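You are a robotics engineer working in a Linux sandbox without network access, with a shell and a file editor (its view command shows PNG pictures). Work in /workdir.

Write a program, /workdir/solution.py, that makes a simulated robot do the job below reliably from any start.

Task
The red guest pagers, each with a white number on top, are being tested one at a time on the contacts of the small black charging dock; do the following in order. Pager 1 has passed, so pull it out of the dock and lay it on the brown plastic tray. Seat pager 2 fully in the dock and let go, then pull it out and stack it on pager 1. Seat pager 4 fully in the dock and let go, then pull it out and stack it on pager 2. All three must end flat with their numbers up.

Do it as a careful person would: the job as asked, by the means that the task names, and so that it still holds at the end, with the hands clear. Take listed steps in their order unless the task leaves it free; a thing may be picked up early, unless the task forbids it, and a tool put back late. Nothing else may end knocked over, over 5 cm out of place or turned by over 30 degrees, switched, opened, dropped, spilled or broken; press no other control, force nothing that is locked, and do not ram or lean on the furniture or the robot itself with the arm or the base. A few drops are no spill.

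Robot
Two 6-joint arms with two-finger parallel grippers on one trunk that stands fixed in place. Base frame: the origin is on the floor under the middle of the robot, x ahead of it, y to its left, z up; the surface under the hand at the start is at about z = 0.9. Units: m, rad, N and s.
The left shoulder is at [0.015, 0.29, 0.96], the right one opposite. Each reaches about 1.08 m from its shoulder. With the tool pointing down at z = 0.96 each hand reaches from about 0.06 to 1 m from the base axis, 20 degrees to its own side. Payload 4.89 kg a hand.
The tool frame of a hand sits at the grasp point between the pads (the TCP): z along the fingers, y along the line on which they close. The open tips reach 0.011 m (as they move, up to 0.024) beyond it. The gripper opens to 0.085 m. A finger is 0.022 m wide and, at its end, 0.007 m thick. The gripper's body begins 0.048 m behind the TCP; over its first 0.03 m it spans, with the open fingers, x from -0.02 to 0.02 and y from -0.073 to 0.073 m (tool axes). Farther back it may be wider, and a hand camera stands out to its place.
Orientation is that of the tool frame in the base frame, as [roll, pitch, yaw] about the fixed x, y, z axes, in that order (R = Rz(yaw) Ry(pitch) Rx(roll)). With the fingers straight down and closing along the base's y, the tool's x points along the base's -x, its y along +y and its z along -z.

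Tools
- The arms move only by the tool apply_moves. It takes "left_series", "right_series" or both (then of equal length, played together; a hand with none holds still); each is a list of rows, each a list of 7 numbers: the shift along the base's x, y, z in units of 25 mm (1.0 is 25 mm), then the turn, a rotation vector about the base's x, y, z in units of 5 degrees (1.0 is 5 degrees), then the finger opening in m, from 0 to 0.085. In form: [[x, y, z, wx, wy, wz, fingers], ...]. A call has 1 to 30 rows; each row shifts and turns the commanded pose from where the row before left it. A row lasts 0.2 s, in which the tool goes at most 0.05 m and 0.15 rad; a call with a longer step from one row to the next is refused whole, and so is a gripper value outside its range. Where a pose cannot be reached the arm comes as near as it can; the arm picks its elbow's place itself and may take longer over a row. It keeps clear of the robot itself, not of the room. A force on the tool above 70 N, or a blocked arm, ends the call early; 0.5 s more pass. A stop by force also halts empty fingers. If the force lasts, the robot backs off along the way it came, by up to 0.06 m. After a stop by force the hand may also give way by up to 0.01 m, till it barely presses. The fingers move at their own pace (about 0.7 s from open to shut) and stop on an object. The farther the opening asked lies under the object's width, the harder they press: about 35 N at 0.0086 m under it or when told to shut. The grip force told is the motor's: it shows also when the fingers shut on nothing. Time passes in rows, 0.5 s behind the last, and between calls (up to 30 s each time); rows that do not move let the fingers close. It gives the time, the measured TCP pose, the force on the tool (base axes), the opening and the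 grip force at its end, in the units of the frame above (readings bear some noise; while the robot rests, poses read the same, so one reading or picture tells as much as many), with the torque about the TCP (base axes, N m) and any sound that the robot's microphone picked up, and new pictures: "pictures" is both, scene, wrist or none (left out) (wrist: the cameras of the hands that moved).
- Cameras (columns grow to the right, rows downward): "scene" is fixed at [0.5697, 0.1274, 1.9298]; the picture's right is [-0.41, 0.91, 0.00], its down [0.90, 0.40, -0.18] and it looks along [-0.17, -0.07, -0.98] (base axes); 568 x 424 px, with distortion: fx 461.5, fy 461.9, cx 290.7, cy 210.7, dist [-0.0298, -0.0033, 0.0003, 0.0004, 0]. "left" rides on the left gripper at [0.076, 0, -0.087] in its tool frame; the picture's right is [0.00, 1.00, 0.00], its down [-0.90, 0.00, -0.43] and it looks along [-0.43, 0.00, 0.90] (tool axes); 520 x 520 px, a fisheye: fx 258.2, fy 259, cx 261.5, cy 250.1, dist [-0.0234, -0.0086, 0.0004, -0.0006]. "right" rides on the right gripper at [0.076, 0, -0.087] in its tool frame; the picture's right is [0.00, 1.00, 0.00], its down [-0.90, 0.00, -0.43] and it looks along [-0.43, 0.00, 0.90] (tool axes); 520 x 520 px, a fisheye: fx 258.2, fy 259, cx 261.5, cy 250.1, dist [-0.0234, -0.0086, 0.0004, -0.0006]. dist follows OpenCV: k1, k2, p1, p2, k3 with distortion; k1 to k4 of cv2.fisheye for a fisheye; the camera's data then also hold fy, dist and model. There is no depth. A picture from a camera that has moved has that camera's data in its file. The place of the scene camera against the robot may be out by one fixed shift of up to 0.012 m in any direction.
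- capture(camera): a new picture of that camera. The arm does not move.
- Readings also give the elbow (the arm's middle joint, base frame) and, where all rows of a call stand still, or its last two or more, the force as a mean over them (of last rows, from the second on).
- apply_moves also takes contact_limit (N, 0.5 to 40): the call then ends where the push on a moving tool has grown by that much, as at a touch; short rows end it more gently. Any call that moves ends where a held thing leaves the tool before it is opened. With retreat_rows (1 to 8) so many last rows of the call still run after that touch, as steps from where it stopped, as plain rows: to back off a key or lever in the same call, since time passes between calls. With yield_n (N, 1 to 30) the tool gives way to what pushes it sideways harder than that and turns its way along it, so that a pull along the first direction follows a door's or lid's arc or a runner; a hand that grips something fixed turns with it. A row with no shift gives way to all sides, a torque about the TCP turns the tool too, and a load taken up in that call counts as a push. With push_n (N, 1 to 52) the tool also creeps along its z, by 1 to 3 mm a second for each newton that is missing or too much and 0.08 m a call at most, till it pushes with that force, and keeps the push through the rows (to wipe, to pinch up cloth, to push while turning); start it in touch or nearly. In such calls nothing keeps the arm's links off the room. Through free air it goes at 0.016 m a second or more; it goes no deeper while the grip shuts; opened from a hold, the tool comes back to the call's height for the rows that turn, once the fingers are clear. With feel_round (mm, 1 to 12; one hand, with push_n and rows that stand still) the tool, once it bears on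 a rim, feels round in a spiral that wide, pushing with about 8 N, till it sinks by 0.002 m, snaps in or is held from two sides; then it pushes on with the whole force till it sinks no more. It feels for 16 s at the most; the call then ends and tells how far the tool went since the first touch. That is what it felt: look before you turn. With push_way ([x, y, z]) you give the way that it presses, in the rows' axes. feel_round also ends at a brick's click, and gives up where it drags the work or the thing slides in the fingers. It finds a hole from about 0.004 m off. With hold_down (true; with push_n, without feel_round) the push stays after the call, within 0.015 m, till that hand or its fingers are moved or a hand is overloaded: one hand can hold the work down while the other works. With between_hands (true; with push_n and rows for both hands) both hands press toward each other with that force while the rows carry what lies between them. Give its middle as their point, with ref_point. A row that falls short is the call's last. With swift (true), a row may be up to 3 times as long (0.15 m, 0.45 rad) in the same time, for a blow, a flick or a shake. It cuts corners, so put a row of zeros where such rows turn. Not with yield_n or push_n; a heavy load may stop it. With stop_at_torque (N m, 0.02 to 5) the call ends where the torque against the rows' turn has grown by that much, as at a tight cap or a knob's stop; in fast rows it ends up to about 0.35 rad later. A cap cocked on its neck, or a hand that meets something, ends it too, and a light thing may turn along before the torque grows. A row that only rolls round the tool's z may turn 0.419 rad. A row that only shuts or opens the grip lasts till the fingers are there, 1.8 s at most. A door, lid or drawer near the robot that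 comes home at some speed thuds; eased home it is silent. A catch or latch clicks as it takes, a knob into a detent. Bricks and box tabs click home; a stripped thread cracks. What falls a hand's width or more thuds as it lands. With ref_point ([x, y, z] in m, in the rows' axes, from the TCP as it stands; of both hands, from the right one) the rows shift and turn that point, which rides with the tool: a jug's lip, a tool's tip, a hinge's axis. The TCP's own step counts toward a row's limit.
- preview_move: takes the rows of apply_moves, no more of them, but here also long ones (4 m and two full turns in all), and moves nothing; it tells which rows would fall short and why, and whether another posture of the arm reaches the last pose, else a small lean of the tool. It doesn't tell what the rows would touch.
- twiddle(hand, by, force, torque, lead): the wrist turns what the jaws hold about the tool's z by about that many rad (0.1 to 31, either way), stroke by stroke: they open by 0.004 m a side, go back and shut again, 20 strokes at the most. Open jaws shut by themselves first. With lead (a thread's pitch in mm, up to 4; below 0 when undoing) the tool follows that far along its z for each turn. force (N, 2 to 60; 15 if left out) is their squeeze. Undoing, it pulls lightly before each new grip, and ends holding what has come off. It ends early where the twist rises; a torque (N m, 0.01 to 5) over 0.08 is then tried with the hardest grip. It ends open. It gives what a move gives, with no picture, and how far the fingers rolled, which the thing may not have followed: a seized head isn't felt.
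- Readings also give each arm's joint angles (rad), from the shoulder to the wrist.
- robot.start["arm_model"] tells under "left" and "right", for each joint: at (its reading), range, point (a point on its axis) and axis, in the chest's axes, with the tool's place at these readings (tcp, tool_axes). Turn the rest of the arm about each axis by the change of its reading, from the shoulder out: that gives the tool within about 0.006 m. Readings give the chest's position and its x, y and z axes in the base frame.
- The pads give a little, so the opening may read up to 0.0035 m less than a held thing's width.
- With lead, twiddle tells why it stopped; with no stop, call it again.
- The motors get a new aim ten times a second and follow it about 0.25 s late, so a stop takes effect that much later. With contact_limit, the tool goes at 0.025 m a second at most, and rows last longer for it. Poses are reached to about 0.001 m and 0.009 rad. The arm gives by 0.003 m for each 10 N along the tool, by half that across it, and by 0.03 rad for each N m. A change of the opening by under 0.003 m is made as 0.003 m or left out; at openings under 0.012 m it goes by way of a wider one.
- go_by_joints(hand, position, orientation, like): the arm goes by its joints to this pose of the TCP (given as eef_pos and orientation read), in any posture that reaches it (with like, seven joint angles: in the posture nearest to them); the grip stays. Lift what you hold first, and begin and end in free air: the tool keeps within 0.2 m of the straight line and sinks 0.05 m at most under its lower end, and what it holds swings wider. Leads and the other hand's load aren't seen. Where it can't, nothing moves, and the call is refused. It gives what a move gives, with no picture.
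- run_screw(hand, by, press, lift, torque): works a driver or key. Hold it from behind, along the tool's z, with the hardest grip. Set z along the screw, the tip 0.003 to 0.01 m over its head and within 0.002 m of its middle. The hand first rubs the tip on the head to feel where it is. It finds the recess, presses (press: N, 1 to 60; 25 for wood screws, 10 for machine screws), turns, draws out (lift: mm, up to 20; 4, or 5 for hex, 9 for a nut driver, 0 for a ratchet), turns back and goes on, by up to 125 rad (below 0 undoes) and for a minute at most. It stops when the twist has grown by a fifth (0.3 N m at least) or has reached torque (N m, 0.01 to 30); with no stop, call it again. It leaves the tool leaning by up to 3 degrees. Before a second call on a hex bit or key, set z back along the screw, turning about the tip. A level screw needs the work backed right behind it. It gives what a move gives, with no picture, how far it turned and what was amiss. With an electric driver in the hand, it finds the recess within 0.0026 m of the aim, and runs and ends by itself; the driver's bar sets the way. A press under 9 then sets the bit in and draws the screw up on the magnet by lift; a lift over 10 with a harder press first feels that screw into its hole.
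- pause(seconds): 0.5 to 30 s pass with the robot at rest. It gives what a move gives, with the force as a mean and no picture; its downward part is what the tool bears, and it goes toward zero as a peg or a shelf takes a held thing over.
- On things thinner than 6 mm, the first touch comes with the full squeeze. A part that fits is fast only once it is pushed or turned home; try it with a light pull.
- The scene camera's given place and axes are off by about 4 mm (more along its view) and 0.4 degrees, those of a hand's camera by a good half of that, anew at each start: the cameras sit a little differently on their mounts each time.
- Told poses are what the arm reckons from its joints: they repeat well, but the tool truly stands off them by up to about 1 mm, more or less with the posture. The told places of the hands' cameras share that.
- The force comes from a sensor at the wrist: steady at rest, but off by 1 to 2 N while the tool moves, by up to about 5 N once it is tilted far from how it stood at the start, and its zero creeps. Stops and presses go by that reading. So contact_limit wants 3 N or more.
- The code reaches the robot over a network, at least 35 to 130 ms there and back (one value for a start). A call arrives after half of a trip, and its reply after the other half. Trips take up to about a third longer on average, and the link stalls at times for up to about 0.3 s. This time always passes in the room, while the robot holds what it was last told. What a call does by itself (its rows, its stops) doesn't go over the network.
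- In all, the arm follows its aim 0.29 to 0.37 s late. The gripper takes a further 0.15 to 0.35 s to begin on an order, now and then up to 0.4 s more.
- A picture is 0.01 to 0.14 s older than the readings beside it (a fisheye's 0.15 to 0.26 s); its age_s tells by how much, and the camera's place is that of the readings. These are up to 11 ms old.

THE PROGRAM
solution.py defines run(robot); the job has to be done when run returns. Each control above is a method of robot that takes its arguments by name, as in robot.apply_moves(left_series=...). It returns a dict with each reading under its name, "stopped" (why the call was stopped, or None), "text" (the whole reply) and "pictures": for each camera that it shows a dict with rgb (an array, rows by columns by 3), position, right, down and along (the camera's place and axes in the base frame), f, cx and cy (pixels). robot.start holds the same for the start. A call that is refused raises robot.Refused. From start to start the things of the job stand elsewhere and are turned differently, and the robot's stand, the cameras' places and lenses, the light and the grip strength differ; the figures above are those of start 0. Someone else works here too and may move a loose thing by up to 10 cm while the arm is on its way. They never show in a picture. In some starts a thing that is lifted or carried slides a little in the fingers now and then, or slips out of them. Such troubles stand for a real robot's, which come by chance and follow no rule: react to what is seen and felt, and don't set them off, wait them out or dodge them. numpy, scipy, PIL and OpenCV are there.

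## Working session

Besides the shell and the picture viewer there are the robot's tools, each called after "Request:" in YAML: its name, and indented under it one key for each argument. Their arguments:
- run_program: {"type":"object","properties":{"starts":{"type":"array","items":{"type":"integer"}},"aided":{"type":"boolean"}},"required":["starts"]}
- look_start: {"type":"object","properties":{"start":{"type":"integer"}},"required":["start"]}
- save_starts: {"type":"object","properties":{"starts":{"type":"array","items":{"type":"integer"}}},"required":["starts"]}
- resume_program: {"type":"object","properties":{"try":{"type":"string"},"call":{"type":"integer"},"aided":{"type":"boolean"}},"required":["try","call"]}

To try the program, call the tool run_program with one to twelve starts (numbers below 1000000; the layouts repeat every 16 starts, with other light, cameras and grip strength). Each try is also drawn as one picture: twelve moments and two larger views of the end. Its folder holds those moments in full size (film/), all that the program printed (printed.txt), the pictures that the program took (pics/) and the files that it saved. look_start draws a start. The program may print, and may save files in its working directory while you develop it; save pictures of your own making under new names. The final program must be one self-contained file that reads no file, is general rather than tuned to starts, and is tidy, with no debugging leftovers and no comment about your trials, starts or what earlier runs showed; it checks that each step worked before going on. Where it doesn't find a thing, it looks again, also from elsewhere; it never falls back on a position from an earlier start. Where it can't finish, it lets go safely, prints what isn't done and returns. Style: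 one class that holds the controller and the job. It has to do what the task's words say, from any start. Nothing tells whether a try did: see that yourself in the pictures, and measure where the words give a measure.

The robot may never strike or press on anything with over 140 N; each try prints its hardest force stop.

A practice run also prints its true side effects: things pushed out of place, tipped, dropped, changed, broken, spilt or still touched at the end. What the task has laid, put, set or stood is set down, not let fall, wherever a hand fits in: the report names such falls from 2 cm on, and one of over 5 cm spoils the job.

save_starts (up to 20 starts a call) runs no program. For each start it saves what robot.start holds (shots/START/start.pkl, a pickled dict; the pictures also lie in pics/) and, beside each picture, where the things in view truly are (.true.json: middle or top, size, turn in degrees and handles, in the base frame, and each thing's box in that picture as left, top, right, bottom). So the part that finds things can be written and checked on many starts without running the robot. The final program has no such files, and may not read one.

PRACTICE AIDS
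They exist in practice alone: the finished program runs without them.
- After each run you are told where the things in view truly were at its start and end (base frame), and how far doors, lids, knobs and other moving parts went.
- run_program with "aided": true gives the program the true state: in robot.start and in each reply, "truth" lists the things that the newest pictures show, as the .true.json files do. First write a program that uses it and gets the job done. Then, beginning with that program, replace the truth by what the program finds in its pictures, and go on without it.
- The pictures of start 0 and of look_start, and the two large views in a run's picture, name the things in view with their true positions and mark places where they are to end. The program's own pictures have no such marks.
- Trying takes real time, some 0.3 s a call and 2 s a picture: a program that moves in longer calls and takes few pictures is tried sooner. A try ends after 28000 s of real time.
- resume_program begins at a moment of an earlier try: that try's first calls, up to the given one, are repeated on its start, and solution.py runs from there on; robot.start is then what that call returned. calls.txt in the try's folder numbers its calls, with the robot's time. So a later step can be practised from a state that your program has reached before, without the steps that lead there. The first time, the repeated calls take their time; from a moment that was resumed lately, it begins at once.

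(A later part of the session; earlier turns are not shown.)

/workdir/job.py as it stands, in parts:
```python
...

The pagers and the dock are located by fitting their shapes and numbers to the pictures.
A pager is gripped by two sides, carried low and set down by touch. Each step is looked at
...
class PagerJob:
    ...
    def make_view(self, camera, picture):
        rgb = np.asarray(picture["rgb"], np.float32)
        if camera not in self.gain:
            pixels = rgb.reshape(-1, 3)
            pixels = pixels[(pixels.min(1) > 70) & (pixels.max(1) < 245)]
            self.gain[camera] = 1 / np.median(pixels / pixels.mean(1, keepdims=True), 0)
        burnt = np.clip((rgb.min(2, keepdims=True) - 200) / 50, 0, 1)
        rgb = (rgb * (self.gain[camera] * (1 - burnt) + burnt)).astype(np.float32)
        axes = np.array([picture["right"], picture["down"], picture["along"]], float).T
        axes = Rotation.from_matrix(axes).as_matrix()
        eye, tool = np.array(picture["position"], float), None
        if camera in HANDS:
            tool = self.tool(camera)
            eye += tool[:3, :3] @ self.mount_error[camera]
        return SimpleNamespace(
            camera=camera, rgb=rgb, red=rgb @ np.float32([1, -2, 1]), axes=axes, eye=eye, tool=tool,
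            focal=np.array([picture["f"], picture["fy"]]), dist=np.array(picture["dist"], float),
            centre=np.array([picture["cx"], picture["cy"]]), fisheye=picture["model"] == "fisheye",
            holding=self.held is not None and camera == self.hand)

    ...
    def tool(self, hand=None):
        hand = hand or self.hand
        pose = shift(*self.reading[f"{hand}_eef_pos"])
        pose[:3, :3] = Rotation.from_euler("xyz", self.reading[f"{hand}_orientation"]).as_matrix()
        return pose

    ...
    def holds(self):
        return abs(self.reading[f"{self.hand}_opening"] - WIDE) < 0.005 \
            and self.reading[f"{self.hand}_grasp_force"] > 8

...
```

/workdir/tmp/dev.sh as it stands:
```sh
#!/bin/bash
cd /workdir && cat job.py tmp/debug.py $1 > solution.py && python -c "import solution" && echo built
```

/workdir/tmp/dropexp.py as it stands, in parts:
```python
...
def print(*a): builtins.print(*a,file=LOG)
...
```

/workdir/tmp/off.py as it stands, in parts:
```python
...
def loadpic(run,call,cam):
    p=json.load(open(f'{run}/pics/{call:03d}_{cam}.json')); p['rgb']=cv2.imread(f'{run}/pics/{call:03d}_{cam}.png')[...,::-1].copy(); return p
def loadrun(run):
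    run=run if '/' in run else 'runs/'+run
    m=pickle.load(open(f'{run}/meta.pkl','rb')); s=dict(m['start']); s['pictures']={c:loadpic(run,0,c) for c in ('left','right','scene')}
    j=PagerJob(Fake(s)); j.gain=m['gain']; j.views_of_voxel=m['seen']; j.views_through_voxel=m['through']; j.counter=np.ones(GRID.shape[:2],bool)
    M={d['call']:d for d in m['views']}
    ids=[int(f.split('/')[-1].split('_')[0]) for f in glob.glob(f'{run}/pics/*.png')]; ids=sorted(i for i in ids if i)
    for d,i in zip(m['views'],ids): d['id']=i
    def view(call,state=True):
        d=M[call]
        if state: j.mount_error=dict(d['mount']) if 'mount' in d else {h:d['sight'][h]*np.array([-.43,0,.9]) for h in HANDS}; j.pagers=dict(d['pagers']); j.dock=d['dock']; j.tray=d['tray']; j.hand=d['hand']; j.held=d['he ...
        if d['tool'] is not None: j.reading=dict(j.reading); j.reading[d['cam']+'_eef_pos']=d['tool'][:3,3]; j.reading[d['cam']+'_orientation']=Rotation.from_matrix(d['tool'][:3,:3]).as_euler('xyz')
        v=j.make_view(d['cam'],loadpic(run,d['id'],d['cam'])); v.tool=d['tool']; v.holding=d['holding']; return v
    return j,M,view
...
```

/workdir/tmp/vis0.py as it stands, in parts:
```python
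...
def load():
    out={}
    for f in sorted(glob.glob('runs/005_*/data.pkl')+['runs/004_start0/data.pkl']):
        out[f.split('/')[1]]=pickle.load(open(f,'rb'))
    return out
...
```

Request:
run_program:
  starts: [110,111,115]
  aided: true

```text
start 110: the program ran to its end; ended at 176 s after 106 calls; force stops 0; side effects: none; picture: runs/018_start110/film.png
truly, at the start (base frame, m): guest pager middle [0.768, -0.04, 0.921], turned 90.0 degrees; order tray top [0.433, 0.203, 0.903], turned -65.0 degrees; guest pager middle [0.465, -0.043, 0.912], turned -50.0 degrees; pager dock top [0.768, -0.04, 0.91], turned -90.0 degrees; guest pager middle [0.519, -0.207, 0.912], turned -95.0 degrees; reader clear key middle [0.502, -0.303, 0.936], slid to -0.0 (shut 0.0, open 0.004); reader seven key middle [0.528, -0.303, 0.936], slid to -0.0 (shut 0.0, open 0.004); reader four key middle [0.554, -0.303, 0.936], slid to -0.0 (shut 0.0, open 0.004); reader zero key middle [0.502, -0.33, 0.936], slid to -0.0 (shut 0.0, open 0.004); reader eight key middle [0.528, -0.33, 0.936], slid to -0.0 (shut 0.0, open 0.004); reader one key middle [0.58, -0.303, 0.936], slid to -0.0 (shut 0.0, open 0.004); reader five key middle [0.554, -0.33, 0.936], slid to -0.0 (shut 0.0, open 0.004); reader ok key middle [0.502, -0.357, 0.936], slid to -0.0 (shut 0.0, open 0.004); reader nine key middle [0.528, -0.357, 0.936], slid to -0.0 (shut 0.0, open 0.004); reader two key middle [0.58, -0.33, 0.936], slid to -0.0 (shut 0.0, open 0.004); reader six key middle [0.554, -0.357, 0.936], slid to -0.0 (shut 0.0, open 0.004)
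truly, at the end (base frame, m): guest pager middle [0.429, 0.205, 0.916], turned 116.0 degrees; order tray top [0.433, 0.203, 0.903], turned -65.0 degrees; guest pager middle [0.428, 0.204, 0.94], turned -64.0 degrees; pager dock top [0.768, -0.04, 0.91], turned -90.0 degrees; guest pager middle [0.427, 0.204, 0.964], turned -64.0 degrees; bain marie heat dial middle [0.514, 0.53, 0.95], turned to 270.0 degrees (shut 270.0, open 0.0); paper napkin middle [0.398, 0.548, 0.9], its own corners [[0.498, 0.5, 0.9], [0.498, 0.5, 0.901], [0.298, 0.5, 0.9], [0.298, 0.5, 0.9]], 51% lying open; juice key middle [0.612, -0.588, 1.024], slid to -0.0 (shut 0.0, open 0.004); soda key middle [0.612, -0.63, 1.024], slid to -0.0 (shut 0.0, open 0.004); pan lid middle [0.687, 0.567, 1.13], turned -90.0 degrees; clear key middle [0.612, -0.672, 1.024], slid to -0.0 (shut 0.0, open 0.004); cash key middle [0.612, -0.714, 1.024], slid to -0.0 (shut 0.0, open 0.004)
truly, parts that move: reader clear key slides from 0 (shut) to 4 (open) mm: -0 at the start, -0 to -0 on the way, -0 at the end; reader seven key slides from 0 (shut) to 4 (open) mm: -0 at the start, -0 to -0 on the way, -0 at the end; reader four key slides from 0 (shut) to 4 (open) mm: -0 at the start, -0 to -0 on the way, -0 at the end; reader zero key slides from 0 (shut) to 4 (open) mm: -0 at the start, -0 to -0 on the way, -0 at the end; reader eight key slides from 0 (shut) to 4 (open) mm: -0 at the start, -0 to -0 on the way, -0 at the end; reader one key slides from 0 (shut) to 4 (open) mm: -0 at the start, -0 to -0 on the way, -0 at the end; reader five key slides from 0 (shut) to 4 (open) mm: -0 at the start, -0 to -0 on the way, -0 at the end; reader ok key slides from 0 (shut) to 4 (open) mm: -0 at the start, -0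 to -0 on the way, -0 at the end
Done: lay pager 1 on the tray.
Done: seat pager 2 in the dock.
Done: stack pager 2 on pager 1.
Done: seat pager 4 in the dock.
Done: stack pager 4 on pager 2.
time 175.8 calls 106 pics 35

start 111: the program ran to its end; ended at 700 s after 492 calls; force stops 0; side effects: none; picture: runs/018_start111/film.png
truly, at the start (base frame, m): guest pager middle [0.768, 0.01, 0.921], turned 90.0 degrees; order tray top [0.446, 0.385, 0.903], turned -174.0 degrees; guest pager middle [0.499, 0.058, 0.912], turned 172.0 degrees; pager dock top [0.768, 0.01, 0.91], turned -90.0 degrees; guest pager middle [0.523, -0.149, 0.912], turned 138.0 degrees; reader four key middle [0.554, -0.253, 0.936], slid to -0.0 (shut 0.0, open 0.004); reader seven key middle [0.528, -0.253, 0.936], slid to -0.0 (shut 0.0, open 0.004); reader one key middle [0.58, -0.253, 0.936], slid to -0.0 (shut 0.0, open 0.004); reader clear key middle [0.502, -0.253, 0.936], slid to -0.0 (shut 0.0, open 0.004); reader five key middle [0.554, -0.28, 0.936], slid to -0.0 (shut 0.0, open 0.004); reader eight key middle [0.528, -0.28, 0.936], slid to -0.0 (shut 0.0, open 0.004); reader two key middle [0.58, -0.28, 0.936], slid to -0.0 (shut 0.0, open 0.004); reader zero key middle [0.502, -0.28, 0.936], slid to -0.0 (shut 0.0, open 0.004); guest pager middle [0.62, 0.17, 0.912], turned 90.0 degrees; reader six key middle [0.554, -0.307, 0.936], slid to -0.0 (shut 0.0, open 0.004); reader nine key middle [0.528, -0.307, 0.936], slid to -0.0 (shut 0.0, open 0.004)
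truly, at the end (base frame, m): guest pager middle [0.446, 0.359, 0.916], turned 4.0 degrees; order tray top [0.446, 0.385, 0.903], turned -174.0 degrees; guest pager middle [0.445, 0.36, 0.94], turned 94.0 degrees; pager dock top [0.768, 0.01, 0.91], turned -90.0 degrees; guest pager middle [0.62, 0.0, 0.912], turned -180.0 degrees; bain marie heat dial middle [0.514, 0.58, 0.95], turned to 270.0 degrees (shut 270.0, open 0.0); paper napkin middle [0.398, 0.598, 0.9], its own corners [[0.498, 0.55, 0.9], [0.498, 0.55, 0.901], [0.298, 0.55, 0.9], [0.298, 0.55, 0.9]], 51% lying open; juice key middle [0.612, -0.538, 1.024], slid to -0.0 (shut 0.0, open 0.004); soda key middle [0.612, -0.58, 1.024], slid to -0.0 (shut 0.0, open 0.004); clear key middle [0.612, -0.622, 1.024], slid to -0.0 (shut 0.0, open 0.004); cash key middle [0.612, -0.664, 1.024], slid to -0.0 (shut 0.0, open 0.004); pan lid middle [0.687, 0.617, 1.13], turned -90.0 degrees
truly, parts that move: reader four key slides from 0 (shut) to 4 (open) mm: -0 at the start, -0 to -0 on the way, -0 at the end; reader seven key slides from 0 (shut) to 4 (open) mm: -0 at the start, -0 to -0 on the way, -0 at the end; reader one key slides from 0 (shut) to 4 (open) mm: -0 at the start, -0 to -0 on the way, -0 at the end; reader clear key slides from 0 (shut) to 4 (open) mm: -0 at the start, -0 to -0 on the way, -0 at the end; reader five key slides from 0 (shut) to 4 (open) mm: -0 at the start, -0 to -0 on the way, -0 at the end; reader eight key slides from 0 (shut) to 4 (open) mm: -0 at the start, -0 to -0 on the way, -0 at the end; reader two key slides from 0 (shut) to 4 (open) mm: -0 at the start, -0 to -0 on the way, -0 at the end; reader zero key slides from 0 (shut) to 4 (open) mm: -0 at the start, -0 to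 -0 on the way, -0 at the end
Done: lay pager 1 on the tray.
Done: seat pager 2 in the dock.
Done: stack pager 2 on pager 1.
Pager 4 slipped out of the fingers.
Done: seat pager 4 in the dock.
Pager 4 slipped out of the fingers.
Pager 4 slipped out of the fingers.
Pager 4 slipped out of the fingers.
Pager 4 slipped out of the fingers.
Pager 4 slipped out of the fingers.
Stopped: pager 4 doesn't stay in its place on the tray. Not done: stack pager 4 on pager 2.
time 699.8 calls 492 pics 180

start 115: the program ran to its end; ended at 41 s after 28 calls; force stops 0; side effects: none; picture: runs/018_start115/film.png
truly, at the start (base frame, m): guest pager middle [0.718, 0.01, 0.921], turned 90.0 degrees; order tray top [0.474, 0.374, 0.903], turned -1.0 degrees; guest pager middle [0.332, 0.068, 0.912], turned 161.0 degrees; pager dock top [0.718, 0.01, 0.91], turned -90.0 degrees; guest pager middle [0.463, -0.032, 0.912], turned -127.0 degrees; checker switch middle [0.711, 0.29, 1.025], turned to -26.0 degrees (shut -26.0, open 26.0); order tray middle [0.474, 0.374, 0.907], turned -1.0 degrees; reader clear key middle [0.452, -0.253, 0.936], slid to -0.0 (shut 0.0, open 0.004); reader seven key middle [0.478, -0.253, 0.936], slid to -0.0 (shut 0.0, open 0.004); reader four key middle [0.504, -0.253, 0.936], slid to -0.0 (shut 0.0, open 0.004); guest pager middle [0.57, 0.17, 0.912], turned 90.0 degrees; reader one key middle [0.53, -0.253, 0.936], slid to -0.0 (shut 0.0, open 0.004); reader zero key middle [0.452, -0.28, 0.936], slid to -0.0 (shut 0.0, open 0.004); reader eight key middle [0.478, -0.28, 0.936], slid to -0.0 (shut 0.0, open 0.004); teaspoon middle [0.348, -0.17, 0.907], turned 90.0 degrees; reader five key middle [0.504, -0.28, 0.936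], slid to -0.0 (shut 0.0, open 0.004)
truly, at the end (base frame, m): guest pager middle [0.718, 0.01, 0.921], turned 90.0 degrees; order tray top [0.474, 0.374, 0.903], turned -1.0 degrees; guest pager middle [0.332, 0.068, 0.912], turned 161.0 degrees; pager dock top [0.718, 0.01, 0.91], turned -90.0 degrees; guest pager middle [0.463, -0.032, 0.912], turned -127.0 degrees; juice key middle [0.562, -0.538, 1.024], slid to -0.0 (shut 0.0, open 0.004); soda key middle [0.562, -0.58, 1.024], slid to -0.0 (shut 0.0, open 0.004); clear key middle [0.562, -0.622, 1.024], slid to -0.0 (shut 0.0, open 0.004); bain marie heat dial middle [0.464, 0.58, 0.95], turned to 270.0 degrees (shut 270.0, open 0.0); pan lid middle [0.637, 0.617, 1.13], turned -90.0 degrees; cash key middle [0.562, -0.664, 1.024], slid to -0.0 (shut 0.0, open 0.004); paper napkin middle [0.348, 0.598, 0.9], its own corners [[0.448, 0.55, 0.9], [0.448, 0.55, 0.901], [0.248, 0.55, 0.9], [0.248, 0.55, 0.9]], 51% lying open; burger key middle [0.61, -0.538, 1.024], slid to -0.0 (shut 0.0, open 0.004); hot dog key middle [0.61, -0.58, 1.024], slid to -0.0 (shut 0.0, open 0.004); ayran key middle [0.61, -0.622, 1.024], slid to -0.0 (shut 0.0, open 0.004); food pan middle [0.637, 0.617, 1.063], turned -90.0 degrees
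truly, parts that move: checker switch turns from -26 (shut) to 26 (open) degrees: -26 at the start, -26 to -26 on the way, -26 at the end; reader clear key slides from 0 (shut) to 4 (open) mm: -0 at the start, -0 to -0 on the way, -0 at the end; reader seven key slides from 0 (shut) to 4 (open) mm: -0 at the start, -0 to -0 on the way, -0 at the end; reader four key slides from 0 (shut) to 4 (open) mm: -0 at the start, -0 to -0 on the way, -0 at the end; reader one key slides from 0 (shut) to 4 (open) mm: -0 at the start, -0 to -0 on the way, -0 at the end; reader zero key slides from 0 (shut) to 4 (open) mm: -0 at the start, -0 to -0 on the way, -0 at the end; reader eight key slides from 0 (shut) to 4 (open) mm: -0 at the start, -0 to -0 on the way, -0 at the end; reader five key slides from 0 (shut) to 4 (open) mm: -0 at the start, -0 to -0 on the way, -0 at the end
Stopped: the dock can't be made out from close by. Not done: lay pager 1 on the tray; seat pager 2 in the dock; stack pager 2 on pager 1; seat pager 4 in the dock; stack pager 4 on pager 2.
time 40.6 calls 28 pics 12
```

View /workdir/tmp/m.png

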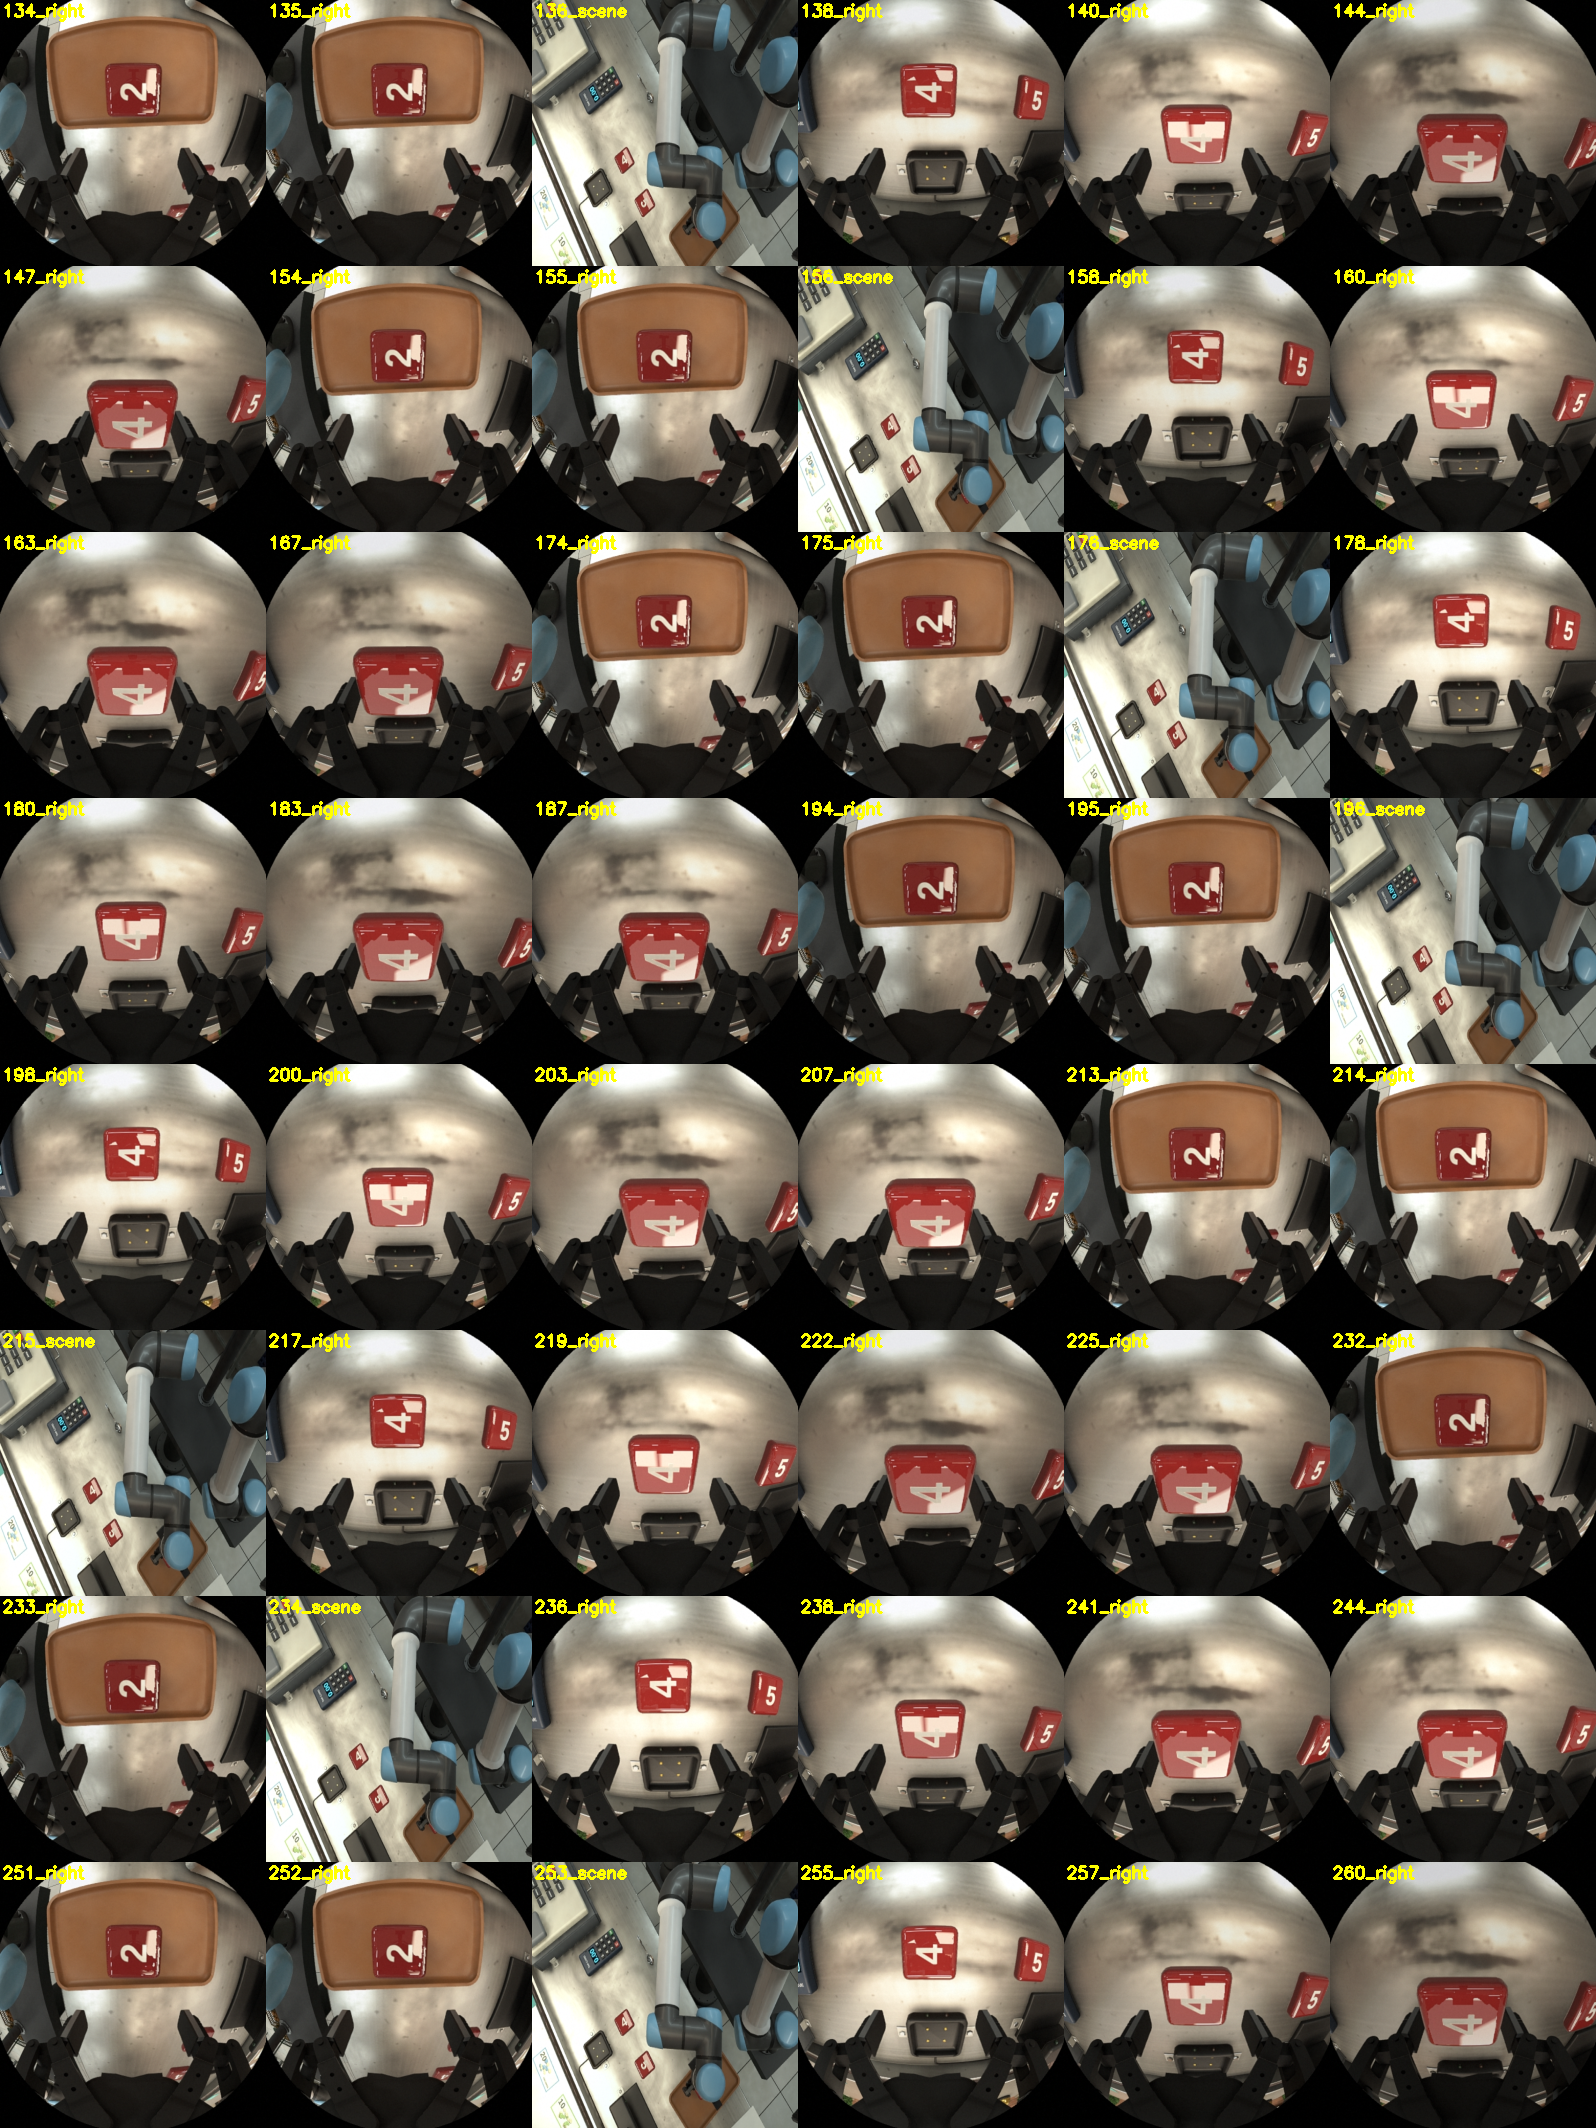

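```bash
cd /workdir && awk '/> stack \[1, 2, 4\]/{f=1} f' runs/018_start111/log.txt | grep -v capture | cut -c1-170 | sed -n 1,60p; echo; grep -v capture runs/018_start115/log.txt | cut -c1-420 | grep -E 'scan|travel T' | head -8
```

```text
> stack [1, 2, 4]
  > fetch 4 fn
    < plan {cost=7.822 hand=right grasp=T(0.0000 0.0000 0.0224 y180 l5)}  (0.1s)
    > find 4
      > examine P(0.7692 0.0100 0.9210 y-179.9 t0.0) 4
        > travel T(0.8011 -0.0217 1.0110 y-45 l0)
          #96 t=152.9 right rows=10 lim=None -> [0.8009, -0.0223, 1.0116] F [-0.7, 0.5, 0.0] o 0.0852 0.0  
        < travel True  (0.0s)
        < recognise {pose=P(0.7681 0.0095 0.9210 y-179.7 t0.0) number=4 score=1.981} ERR [ 0.1 -0.5  0. ] yaw 0.3 (0.0s)
      < examine True  (0.1s)
    < plan {cost=7.825 hand=right grasp=T(0.0000 0.0000 0.0224 y180 l5)}  (0.1s)
    > take 4 T(0.0000 0.0000 0.0224 y180 l5)
      > travel T(0.7653 0.0095 0.9753 y0 l5)
        #98 t=155.7 right rows=9 lim=None -> [0.7653, 0.0094, 0.9756] F [-0.5, 0.3, 0.6] o 0.0852 0.0  
      < travel True  (0.0s)
      < recognise {pose=P(0.7691 0.0099 0.9210 y-179.8 t0.0) number=4 score=1.781} ERR [ 1.1 -0.1  0. ] yaw 0.2 (0.0s)
      #100 t=158.0 right rows=7 lim=5 -> [0.769, 0.0096, 0.9436] F [-0.6, 0.4, 1.1] o 0.0852 0.0  
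      #101 t=159.5 right rows=2 lim=None -> [0.769, 0.0094, 0.9436] F [-0.6, 0.1, 1.0] o 0.072 23.7  
      < check_grasp True pager in tool [3.495, 0.754, 19.72] at P(0.7672 0.0102 0.9237 y-179.7 t0.0) (0.0s)
      #103 t=161.4 right rows=5 lim=None -> [0.7687, 0.0095, 0.9716] F [-0.4, 0.5, -0.9] o 0.072 23.9  
    < take True  (0.2s)
  < fetch True  (0.5s)
  > lay_on_stack [1, 2]
    > halt_before
  < lay_on_stack False  (0.0s)
  > put_aside
    > put P(0.6200 0.0000 0.9120 y180.0 t0.0)
      > travel T(0.6218 -0.0008 0.9500 y-0 l5)
        #104 t=164.4 right rows=11 lim=None -> [0.6214, -0.0014, 0.9497] F [-0.1, 0.4, -0.2] o 0.072 24.1  
      < travel True  (0.0s)
      < check_grasp True pager in tool [2.814, 0.749, 20.374] at P(0.6204 -0.0006 0.9292 y179.7 t0.0) (0.0s)
      #106 t=165.8 right rows=3 lim=None -> [0.6207, -0.0006, 0.9484] F [-0.5, 0.3, -0.4] o 0.072 24.0  
      #107 t=167.7 right rows=7 lim=5 -> [0.6208, -0.0007, 0.9341] F [-1.0, 0.3, 1.8] o 0.072 24.5 STOP stopped in row 6 (right hand): the force on the tool changed by as
      #108 t=169.2 right rows=2 lim=None -> [0.6207, -0.0007, 0.9341] F [-0.9, 0.4, 0.8] o 0.0852 0.0  
      #109 t=170.9 right rows=5 lim=None -> [0.6168, -0.0007, 0.9791] F [-0.6, 0.6, -0.5] o 0.0852 0.0  
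    < put True  (0.1s)
  > find 2
    > examine P(0.4449 0.3604 0.9400 y94.1 t0.0) 2
      > travel T(0.4482 0.3155 1.0300 y-86 l0)
        #110 t=175.2 right rows=17 lim=None -> [0.4475, 0.3154, 1.0291] F [-0.6, 0.2, 0.4] o 0.0852 0.1  
      < travel True  (0.1s)
      < recognise {pose=P(0.4454 0.3600 0.9400 y94.2 t0.0) number=2 score=1.967} ERR [ 0.4 -0.   0. ] yaw 0.2 (0.0s)
    < examine True  (0.2s)
  < find_tray True P(0.4450 0.3800 0.9040 y4.0 t0.0) (0.2s)
  > fetch 4 fn
    < plan {cost=3.584 hand=right grasp=T(0.0000 0.0000 0.0139 y180 l5)}  (0.1s)
    > find 4
      > examine P(0.6200 0.0000 0.9120 y180.0 t0.0) 4
        > travel T(0.6650 0.0000 1.0020 y0 l0)
          #114 t=179.6 right rows=15 lim=None -> [0.6652, -0.0005, 1.0007] F [-0.7, 0.6, 0.3] o 0.0852 0.0  
        < travel True  (0.1s)
        < recognise {pose=P(0.6202 -0.0004 0.9120 y179.7 t0.0) number=4 score=1.994} ERR [ 0.2 -0.4  0. ] yaw -0.3 (0.0s)
      < examine True  (0.2s)
    < plan {cost=3.589 hand=right grasp=T(0.0000 0.0000 0.0139 y180 l5)}  (0.1s)
    > take 4 T(0.0000 0.0000 0.0139 y180 l5)
      > travel T(0.6174 -0.0004 0.9578 y-0 l5)
        #116 t=181.3 right rows=4 lim=None -> [0.6171, -0.0009, 0.9567] F [-0.2, 0.4, 0.8] o 0.0852 0.1  
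      < travel True  (0.0s)
      < recognise {pose=P(0.6204 -0.0003 0.9120 y179.7 t0.0) number=4 score=1.874} ERR [ 0.4 -0.3  0. ] yaw -0.3 (0.0s)
      #118 t=183.6 right rows=7 lim=5 -> [0.6202, -0.001, 0.9249] F [-1.0, 0.8, 1.0] o 0.0852 0.0  

  < scan [{pose=P(0.5737 0.1728 0.9120 y90.0 t0.0) share=1.000 number=5 match=0.782 dark=0.062}, {pose=P(0.4675 -0.0282 0.9120 y-127.1 t0.0) share=1.000 number=4 match=0.811 dark=0.000}, {pose=P(0.3369 0.0710 0.9120 y161.1 t0.0) share=1.000 number=2 match=0.951 dark=0.000}, {pose=P(0.7252 0.0094 0.9120 y132.9 t0.0) share=0.533 number=None match=0.000 dark=0.875}]  (0.2s)
    > travel T(0.7252 0.0094 0.9850 y90 l0)
    < travel True  (0.0s)
    > travel T(0.7052 0.0094 1.0000 y90 l0)
    < travel True  (0.0s)
    > travel T(0.6752 0.0094 0.9900 y90 l0)
    < travel True  (0.0s)
    > travel T(0.6452 0.0094 1.0000 y90 l0)
```

```bash
cd /workdir
grep -n 'left\|right' runs/017_start110/pics/019_right.json | head -0; python - <<'EOF'
import json; print({k:v for k,v in json.load(open('/workdir/runs/017_start110/pics/019_right.json')).items()})
EOF
awk '{printf "%s:%s ", $1, substr($4,1,1)}' runs/017_start110/calls.txt | cut -c1-500; echo; grep -v capture runs/018_start110/log.txt | grep -E '< (measure|recog|check|lamp|first)' | cut -c1-200 | head -12
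cat > tmp/replay.py <<'EOF'
# replays an unaided run's pictures through the debug job: python tmp/replay.py RUN  (moves are ideal)
import sys,os; sys.path.insert(0,'.'); sys.path.insert(0,'tmp')
import glob,json,pickle,numpy as np
from off import loadpic
from scipy.spatial.transform import Rotation
src=open('job.py').read()+open('tmp/debug.py').read()
run=os.path.abspath('runs/'+sys.argv[1]); start=int(run.split('start')[1])
s=pickle.load(open(f'shots/{start}/start.pkl','rb'))
os.makedirs('tmp/replay',exist_ok=True); os.chdir('tmp/replay'); G={}; exec(src,G)
def cam(p):
    T=np.eye(4); T[:3,:3]=Rotation.from_matrix(np.array([p['right'],p['down'],p['along']]).T).as_matrix(); T[:3,3]=p['position']; return T
class R:
    Refused=Exception
    def __init__(r):
        r.start=s; r.state={k:v for k,v in s.items() if k!='pictures'}; r.files=sorted(f for f in glob.glob(run+'/pics/*.png') if '/000_' not in f)
        r.mount={h:np.linalg.inv(r.pose(h))@cam(s['pictures'][h]) for h in ('left','right')}
    def pose(r,h):
        T=np.eye(4); T[:3,3]=r.state[h+'_eef_pos']; T[:3,:3]=Rotation.from_euler('xyz',r.state[h+'_orientation']).as_matrix(); return T
    def set(r,h,T): r.state[h+'_eef_pos']=T[:3,3].round(4).tolist(); r.state[h+'_orientation']=Rotation.from_matrix(T[:3,:3]).as_euler('xyz').tolist()
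    def reply(r,stopped=None): return dict(r.state,stopped=stopped,text='')
    def pause(r,seconds): return r.reply()
    def apply_moves(r,contact_limit=None,**kw):
        (k,rows),=kw.items(); h=k.split('_')[0]; T=r.pose(h); stop=None
        for row in rows:
            T[:3,3]+=0.025*np.array(row[:3]); T[:3,:3]=Rotation.from_rotvec(np.radians(5*np.array(row[3:6]))).as_matrix()@T[:3,:3]
        if contact_limit==4: T[2,3]=.936; stop='touch'
        elif contact_limit and rows[-1][6]<.07: T[2,3]+=.01; stop='touch'
        r.set(h,T); r.state[h+'_opening']=max(.072,rows[-1][6]); r.state[h+'_grasp_force']=25*(rows[-1][6]<.07); return r.reply(stop)
    def capture(r,camera):
        f=r.files.pop(0).split('/')[-1]; n,c=f[:-4].split('_'); p=loadpic(run,int(n),c)
        if c!=camera: G['log']('DIVERGED',f,camera); raise SystemExit
        if c!='scene':
            T=cam(p)@np.linalg.inv(r.mount[c]); d=np.linalg.norm(T[:3,3]-r.pose(c)[:3,3]); G['log']('PIC',f,'off %.1f mm'%(1000*d))
            if d>0.012: G['log']('DIVERGED'); raise SystemExit
            r.set(c,T); job.reading=r.reply()
        return dict(r.reply(),pictures={c:p})
job=G['Debug'](G['Proxy'](R()))
try: job.run()
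finally: pickle.dump(dict(views=job.data,gain=job.gain,seen=job.views_of_voxel,through=job.views_through_voxel,start={k:v for k,v in s.items() if k!='pictures'}),open(run+'/meta.pkl','wb'))
EOF
```

```text
{'position': [0.7329, -0.0443, 1.0974], 'right': [-0.0262, 0.9996, 0.0023], 'down': [0.9047, 0.0228, 0.4254], 'along': [0.4251, 0.0132, -0.9051], 'f': 258.2, 'cx': 261.5, 'cy': 250.1, 'fy': 259.0, 'dist': [-0.0234, -0.0086, 0.0004, -0.0006], 'model': 'fisheye', 'age_s': 0.2}
1:a 2:a 3:c 4:a 5:a 6:c 7:a 8:c 9:a 10:c 11:a 12:a 13:a 14:a 15:c 16:a 17:c 18:a 19:a 20:a 21:a 22:a 23:c 24:a 25:c 26:a 27:c 28:a 29:c 30:a 31:c 32:a 33:c 34:a 35:c 36:a 37:a 38:a 39:a 40:a 41:c 42:a 43:c 44:a 45:a 46:a 47:a 48:a 49:c 50:a 51:c 52:a 53:c 54:a 55:c 56:a 57:c 58:a 59:c 60:a 61:c 62:a 63:c 64:a 65:c 66:a 67:a 68:a 69:a 70:a 71:c 72:a 73:c 74:a 75:c 76:a 77:c 78:a 79:c 80:a 81:c 82:a 83:c 84:a 85:a 86:a 87:a 88:a 89:c 90:a 91:c 92:a 93:a 94:a 95:a 96:a 97:c 98:a 99:c 100:a 101:c 10

    < lamp_lit True  (0.0s)
  < measure_dock P(0.7680 -0.0408 0.9125 y0.0 t0.0) mount [-2.2  1.1 -1.6] lamp True level 0.9000 (0.2s)
< first_look None P(0.7680 -0.0408 0.9125 y0.0 t0.0){5: 'P(0.6162 0.1256 0.9120 y90.5 t0.0)', 2: 'P(0.4634 -0.0378 0.9120 y-49.3 t0.0)', 4: 'P(0.5180 -0.2002 0.9120 y-94.9 t0.0)', 1: 'P(0.7630 -0.0429
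        < recognise {pose=P(0.7685 -0.0408 0.9210 y90.3 t0.0) number=1 score=1.942} ERR [ 0.5 -0.8  0. ] yaw 0.3 (0.0s)
      < recognise {pose=P(0.7690 -0.0409 0.9210 y89.9 t0.0) number=1 score=1.828} ERR [ 1.  -0.9  0. ] yaw -0.1 (0.0s)
      < check_grasp True pager in tool [1.457, -0.269, 19.421] at P(0.7675 -0.0416 0.9236 y89.8 t0.2) (0.0s)
      < check_grasp True pager in tool [0.532, -1.054, 23.852] at P(0.5126 0.2406 0.9443 y113.6 t0.3) (0.0s)
      < check_grasp True pager in tool [0.501, -0.549, 23.491] at P(0.4299 0.2049 0.9427 y115.7 t0.3) (0.0s)
      < recognise {pose=P(0.4289 0.2046 0.9160 y115.7 t0.0) number=1 score=1.983} ERR [-0.1 -0.4  0. ] yaw -0.3 (0.0s)
        < recognise {pose=P(0.4649 -0.0437 0.9120 y-49.9 t0.0) number=2 score=1.854} ERR [-0.1 -0.7  0. ] yaw 0.1 (0.0s)
      < recognise {pose=P(0.4656 -0.0435 0.9120 y-50.0 t0.0) number=2 score=1.915} ERR [ 0.6 -0.5  0. ] yaw 0.0 (0.0s)
      < check_grasp True pager in tool [0.898, -0.449, 19.892] at P(0.4656 -0.0440 0.9132 y-50.0 t0.2) (0.0s)
```

Request:
save_starts:
  starts: [110,115]

```text
shots/110: start.pkl, pics/000_scene.true.json, pics/000_right.true.json, pics/000_left.true.json
shots/115: start.pkl, pics/000_scene.true.json, pics/000_right.true.json, pics/000_left.true.json
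```

```bash
cd /workdir && ls && wc -l job.py && cat tmp/replay.py
```

```text
job.py
log.txt
pics
runs
shots
solution.py
start0
tmp
1460 job.py
# replays an unaided run's pictures through the debug job: python tmp/replay.py RUN  (moves are ideal)
import sys,os; sys.path.insert(0,'.'); sys.path.insert(0,'tmp')
import glob,json,pickle,numpy as np
from off import loadpic
from scipy.spatial.transform import Rotation
src=open('job.py').read()+open('tmp/debug.py').read()
run=os.path.abspath('runs/'+sys.argv[1]); start=int(run.split('start')[1])
s=pickle.load(open(f'shots/{start}/start.pkl','rb'))
os.makedirs('tmp/replay',exist_ok=True); os.chdir('tmp/replay'); G={}; exec(src,G)
def cam(p):
    T=np.eye(4); T[:3,:3]=Rotation.from_matrix(np.array([p['right'],p['down'],p['along']]).T).as_matrix(); T[:3,3]=p['position']; return T
class R:
    Refused=Exception
    def __init__(r):
        r.start=s; r.state={k:v for k,v in s.items() if k!='pictures'}; r.files=sorted(f for f in glob.glob(run+'/pics/*.png') if '/000_' not in f)
        r.mount={h:np.linalg.inv(r.pose(h))@cam(s['pictures'][h]) for h in ('left','right')}
    def pose(r,h):
        T=np.eye(4); T[:3,3]=r.state[h+'_eef_pos']; T[:3,:3]=Rotation.from_euler('xyz',r.state[h+'_orientation']).as_matrix(); return T
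    def set(r,h,T): r.state[h+'_eef_pos']=T[:3,3].round(4).tolist(); r.state[h+'_orientation']=Rotation.from_matrix(T[:3,:3]).as_euler('xyz').tolist()
    def reply(r,stopped=None): return dict(r.state,stopped=stopped,text='')
    def pause(r,seconds): return r.reply()
    def apply_moves(r,contact_limit=None,**kw):
        (k,rows),=kw.items(); h=k.split('_')[0]; T=r.pose(h); stop=None
        for row in rows:
            T[:3,3]+=0.025*np.array(row[:3]); T[:3,:3]=Rotation.from_rotvec(np.radians(5*np.array(row[3:6]))).as_matrix()@T[:3,:3]
        if contact_limit==4: T[2,3]=.936; stop='touch'
        elif contact_limit and rows[-1][6]<.07: T[2,3]+=.01; stop='touch'
        r.set(h,T); r.state[h+'_opening']=max(.072,rows[-1][6]); r.state[h+'_grasp_force']=25*(rows[-1][6]<.07); return r.reply(stop)
    def capture(r,camera):
        f=r.files.pop(0).split('/')[-1]; n,c=f[:-4].split('_'); p=loadpic(run,int(n),c)
        if c!=camera: G['log']('DIVERGED',f,camera); raise SystemExit
        if c!='scene':
            T=cam(p)@np.linalg.inv(r.mount[c]); d=np.linalg.norm(T[:3,3]-r.pose(c)[:3,3]); G['log']('PIC',f,'off %.1f mm'%(1000*d))
            if d>0.012: G['log']('DIVERGED'); raise SystemExit
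            r.set(c,T); job.reading=r.reply()
        return dict(r.reply(),pictures={c:p})
job=G['Debug'](G['Proxy'](R()))
try: job.run()
finally: pickle.dump(dict(views=job.data,gain=job.gain,seen=job.views_of_voxel,through=job.views_through_voxel,start={k:v for k,v in s.items() if k!='pictures'}),open(run+'/meta.pkl','wb'))
```

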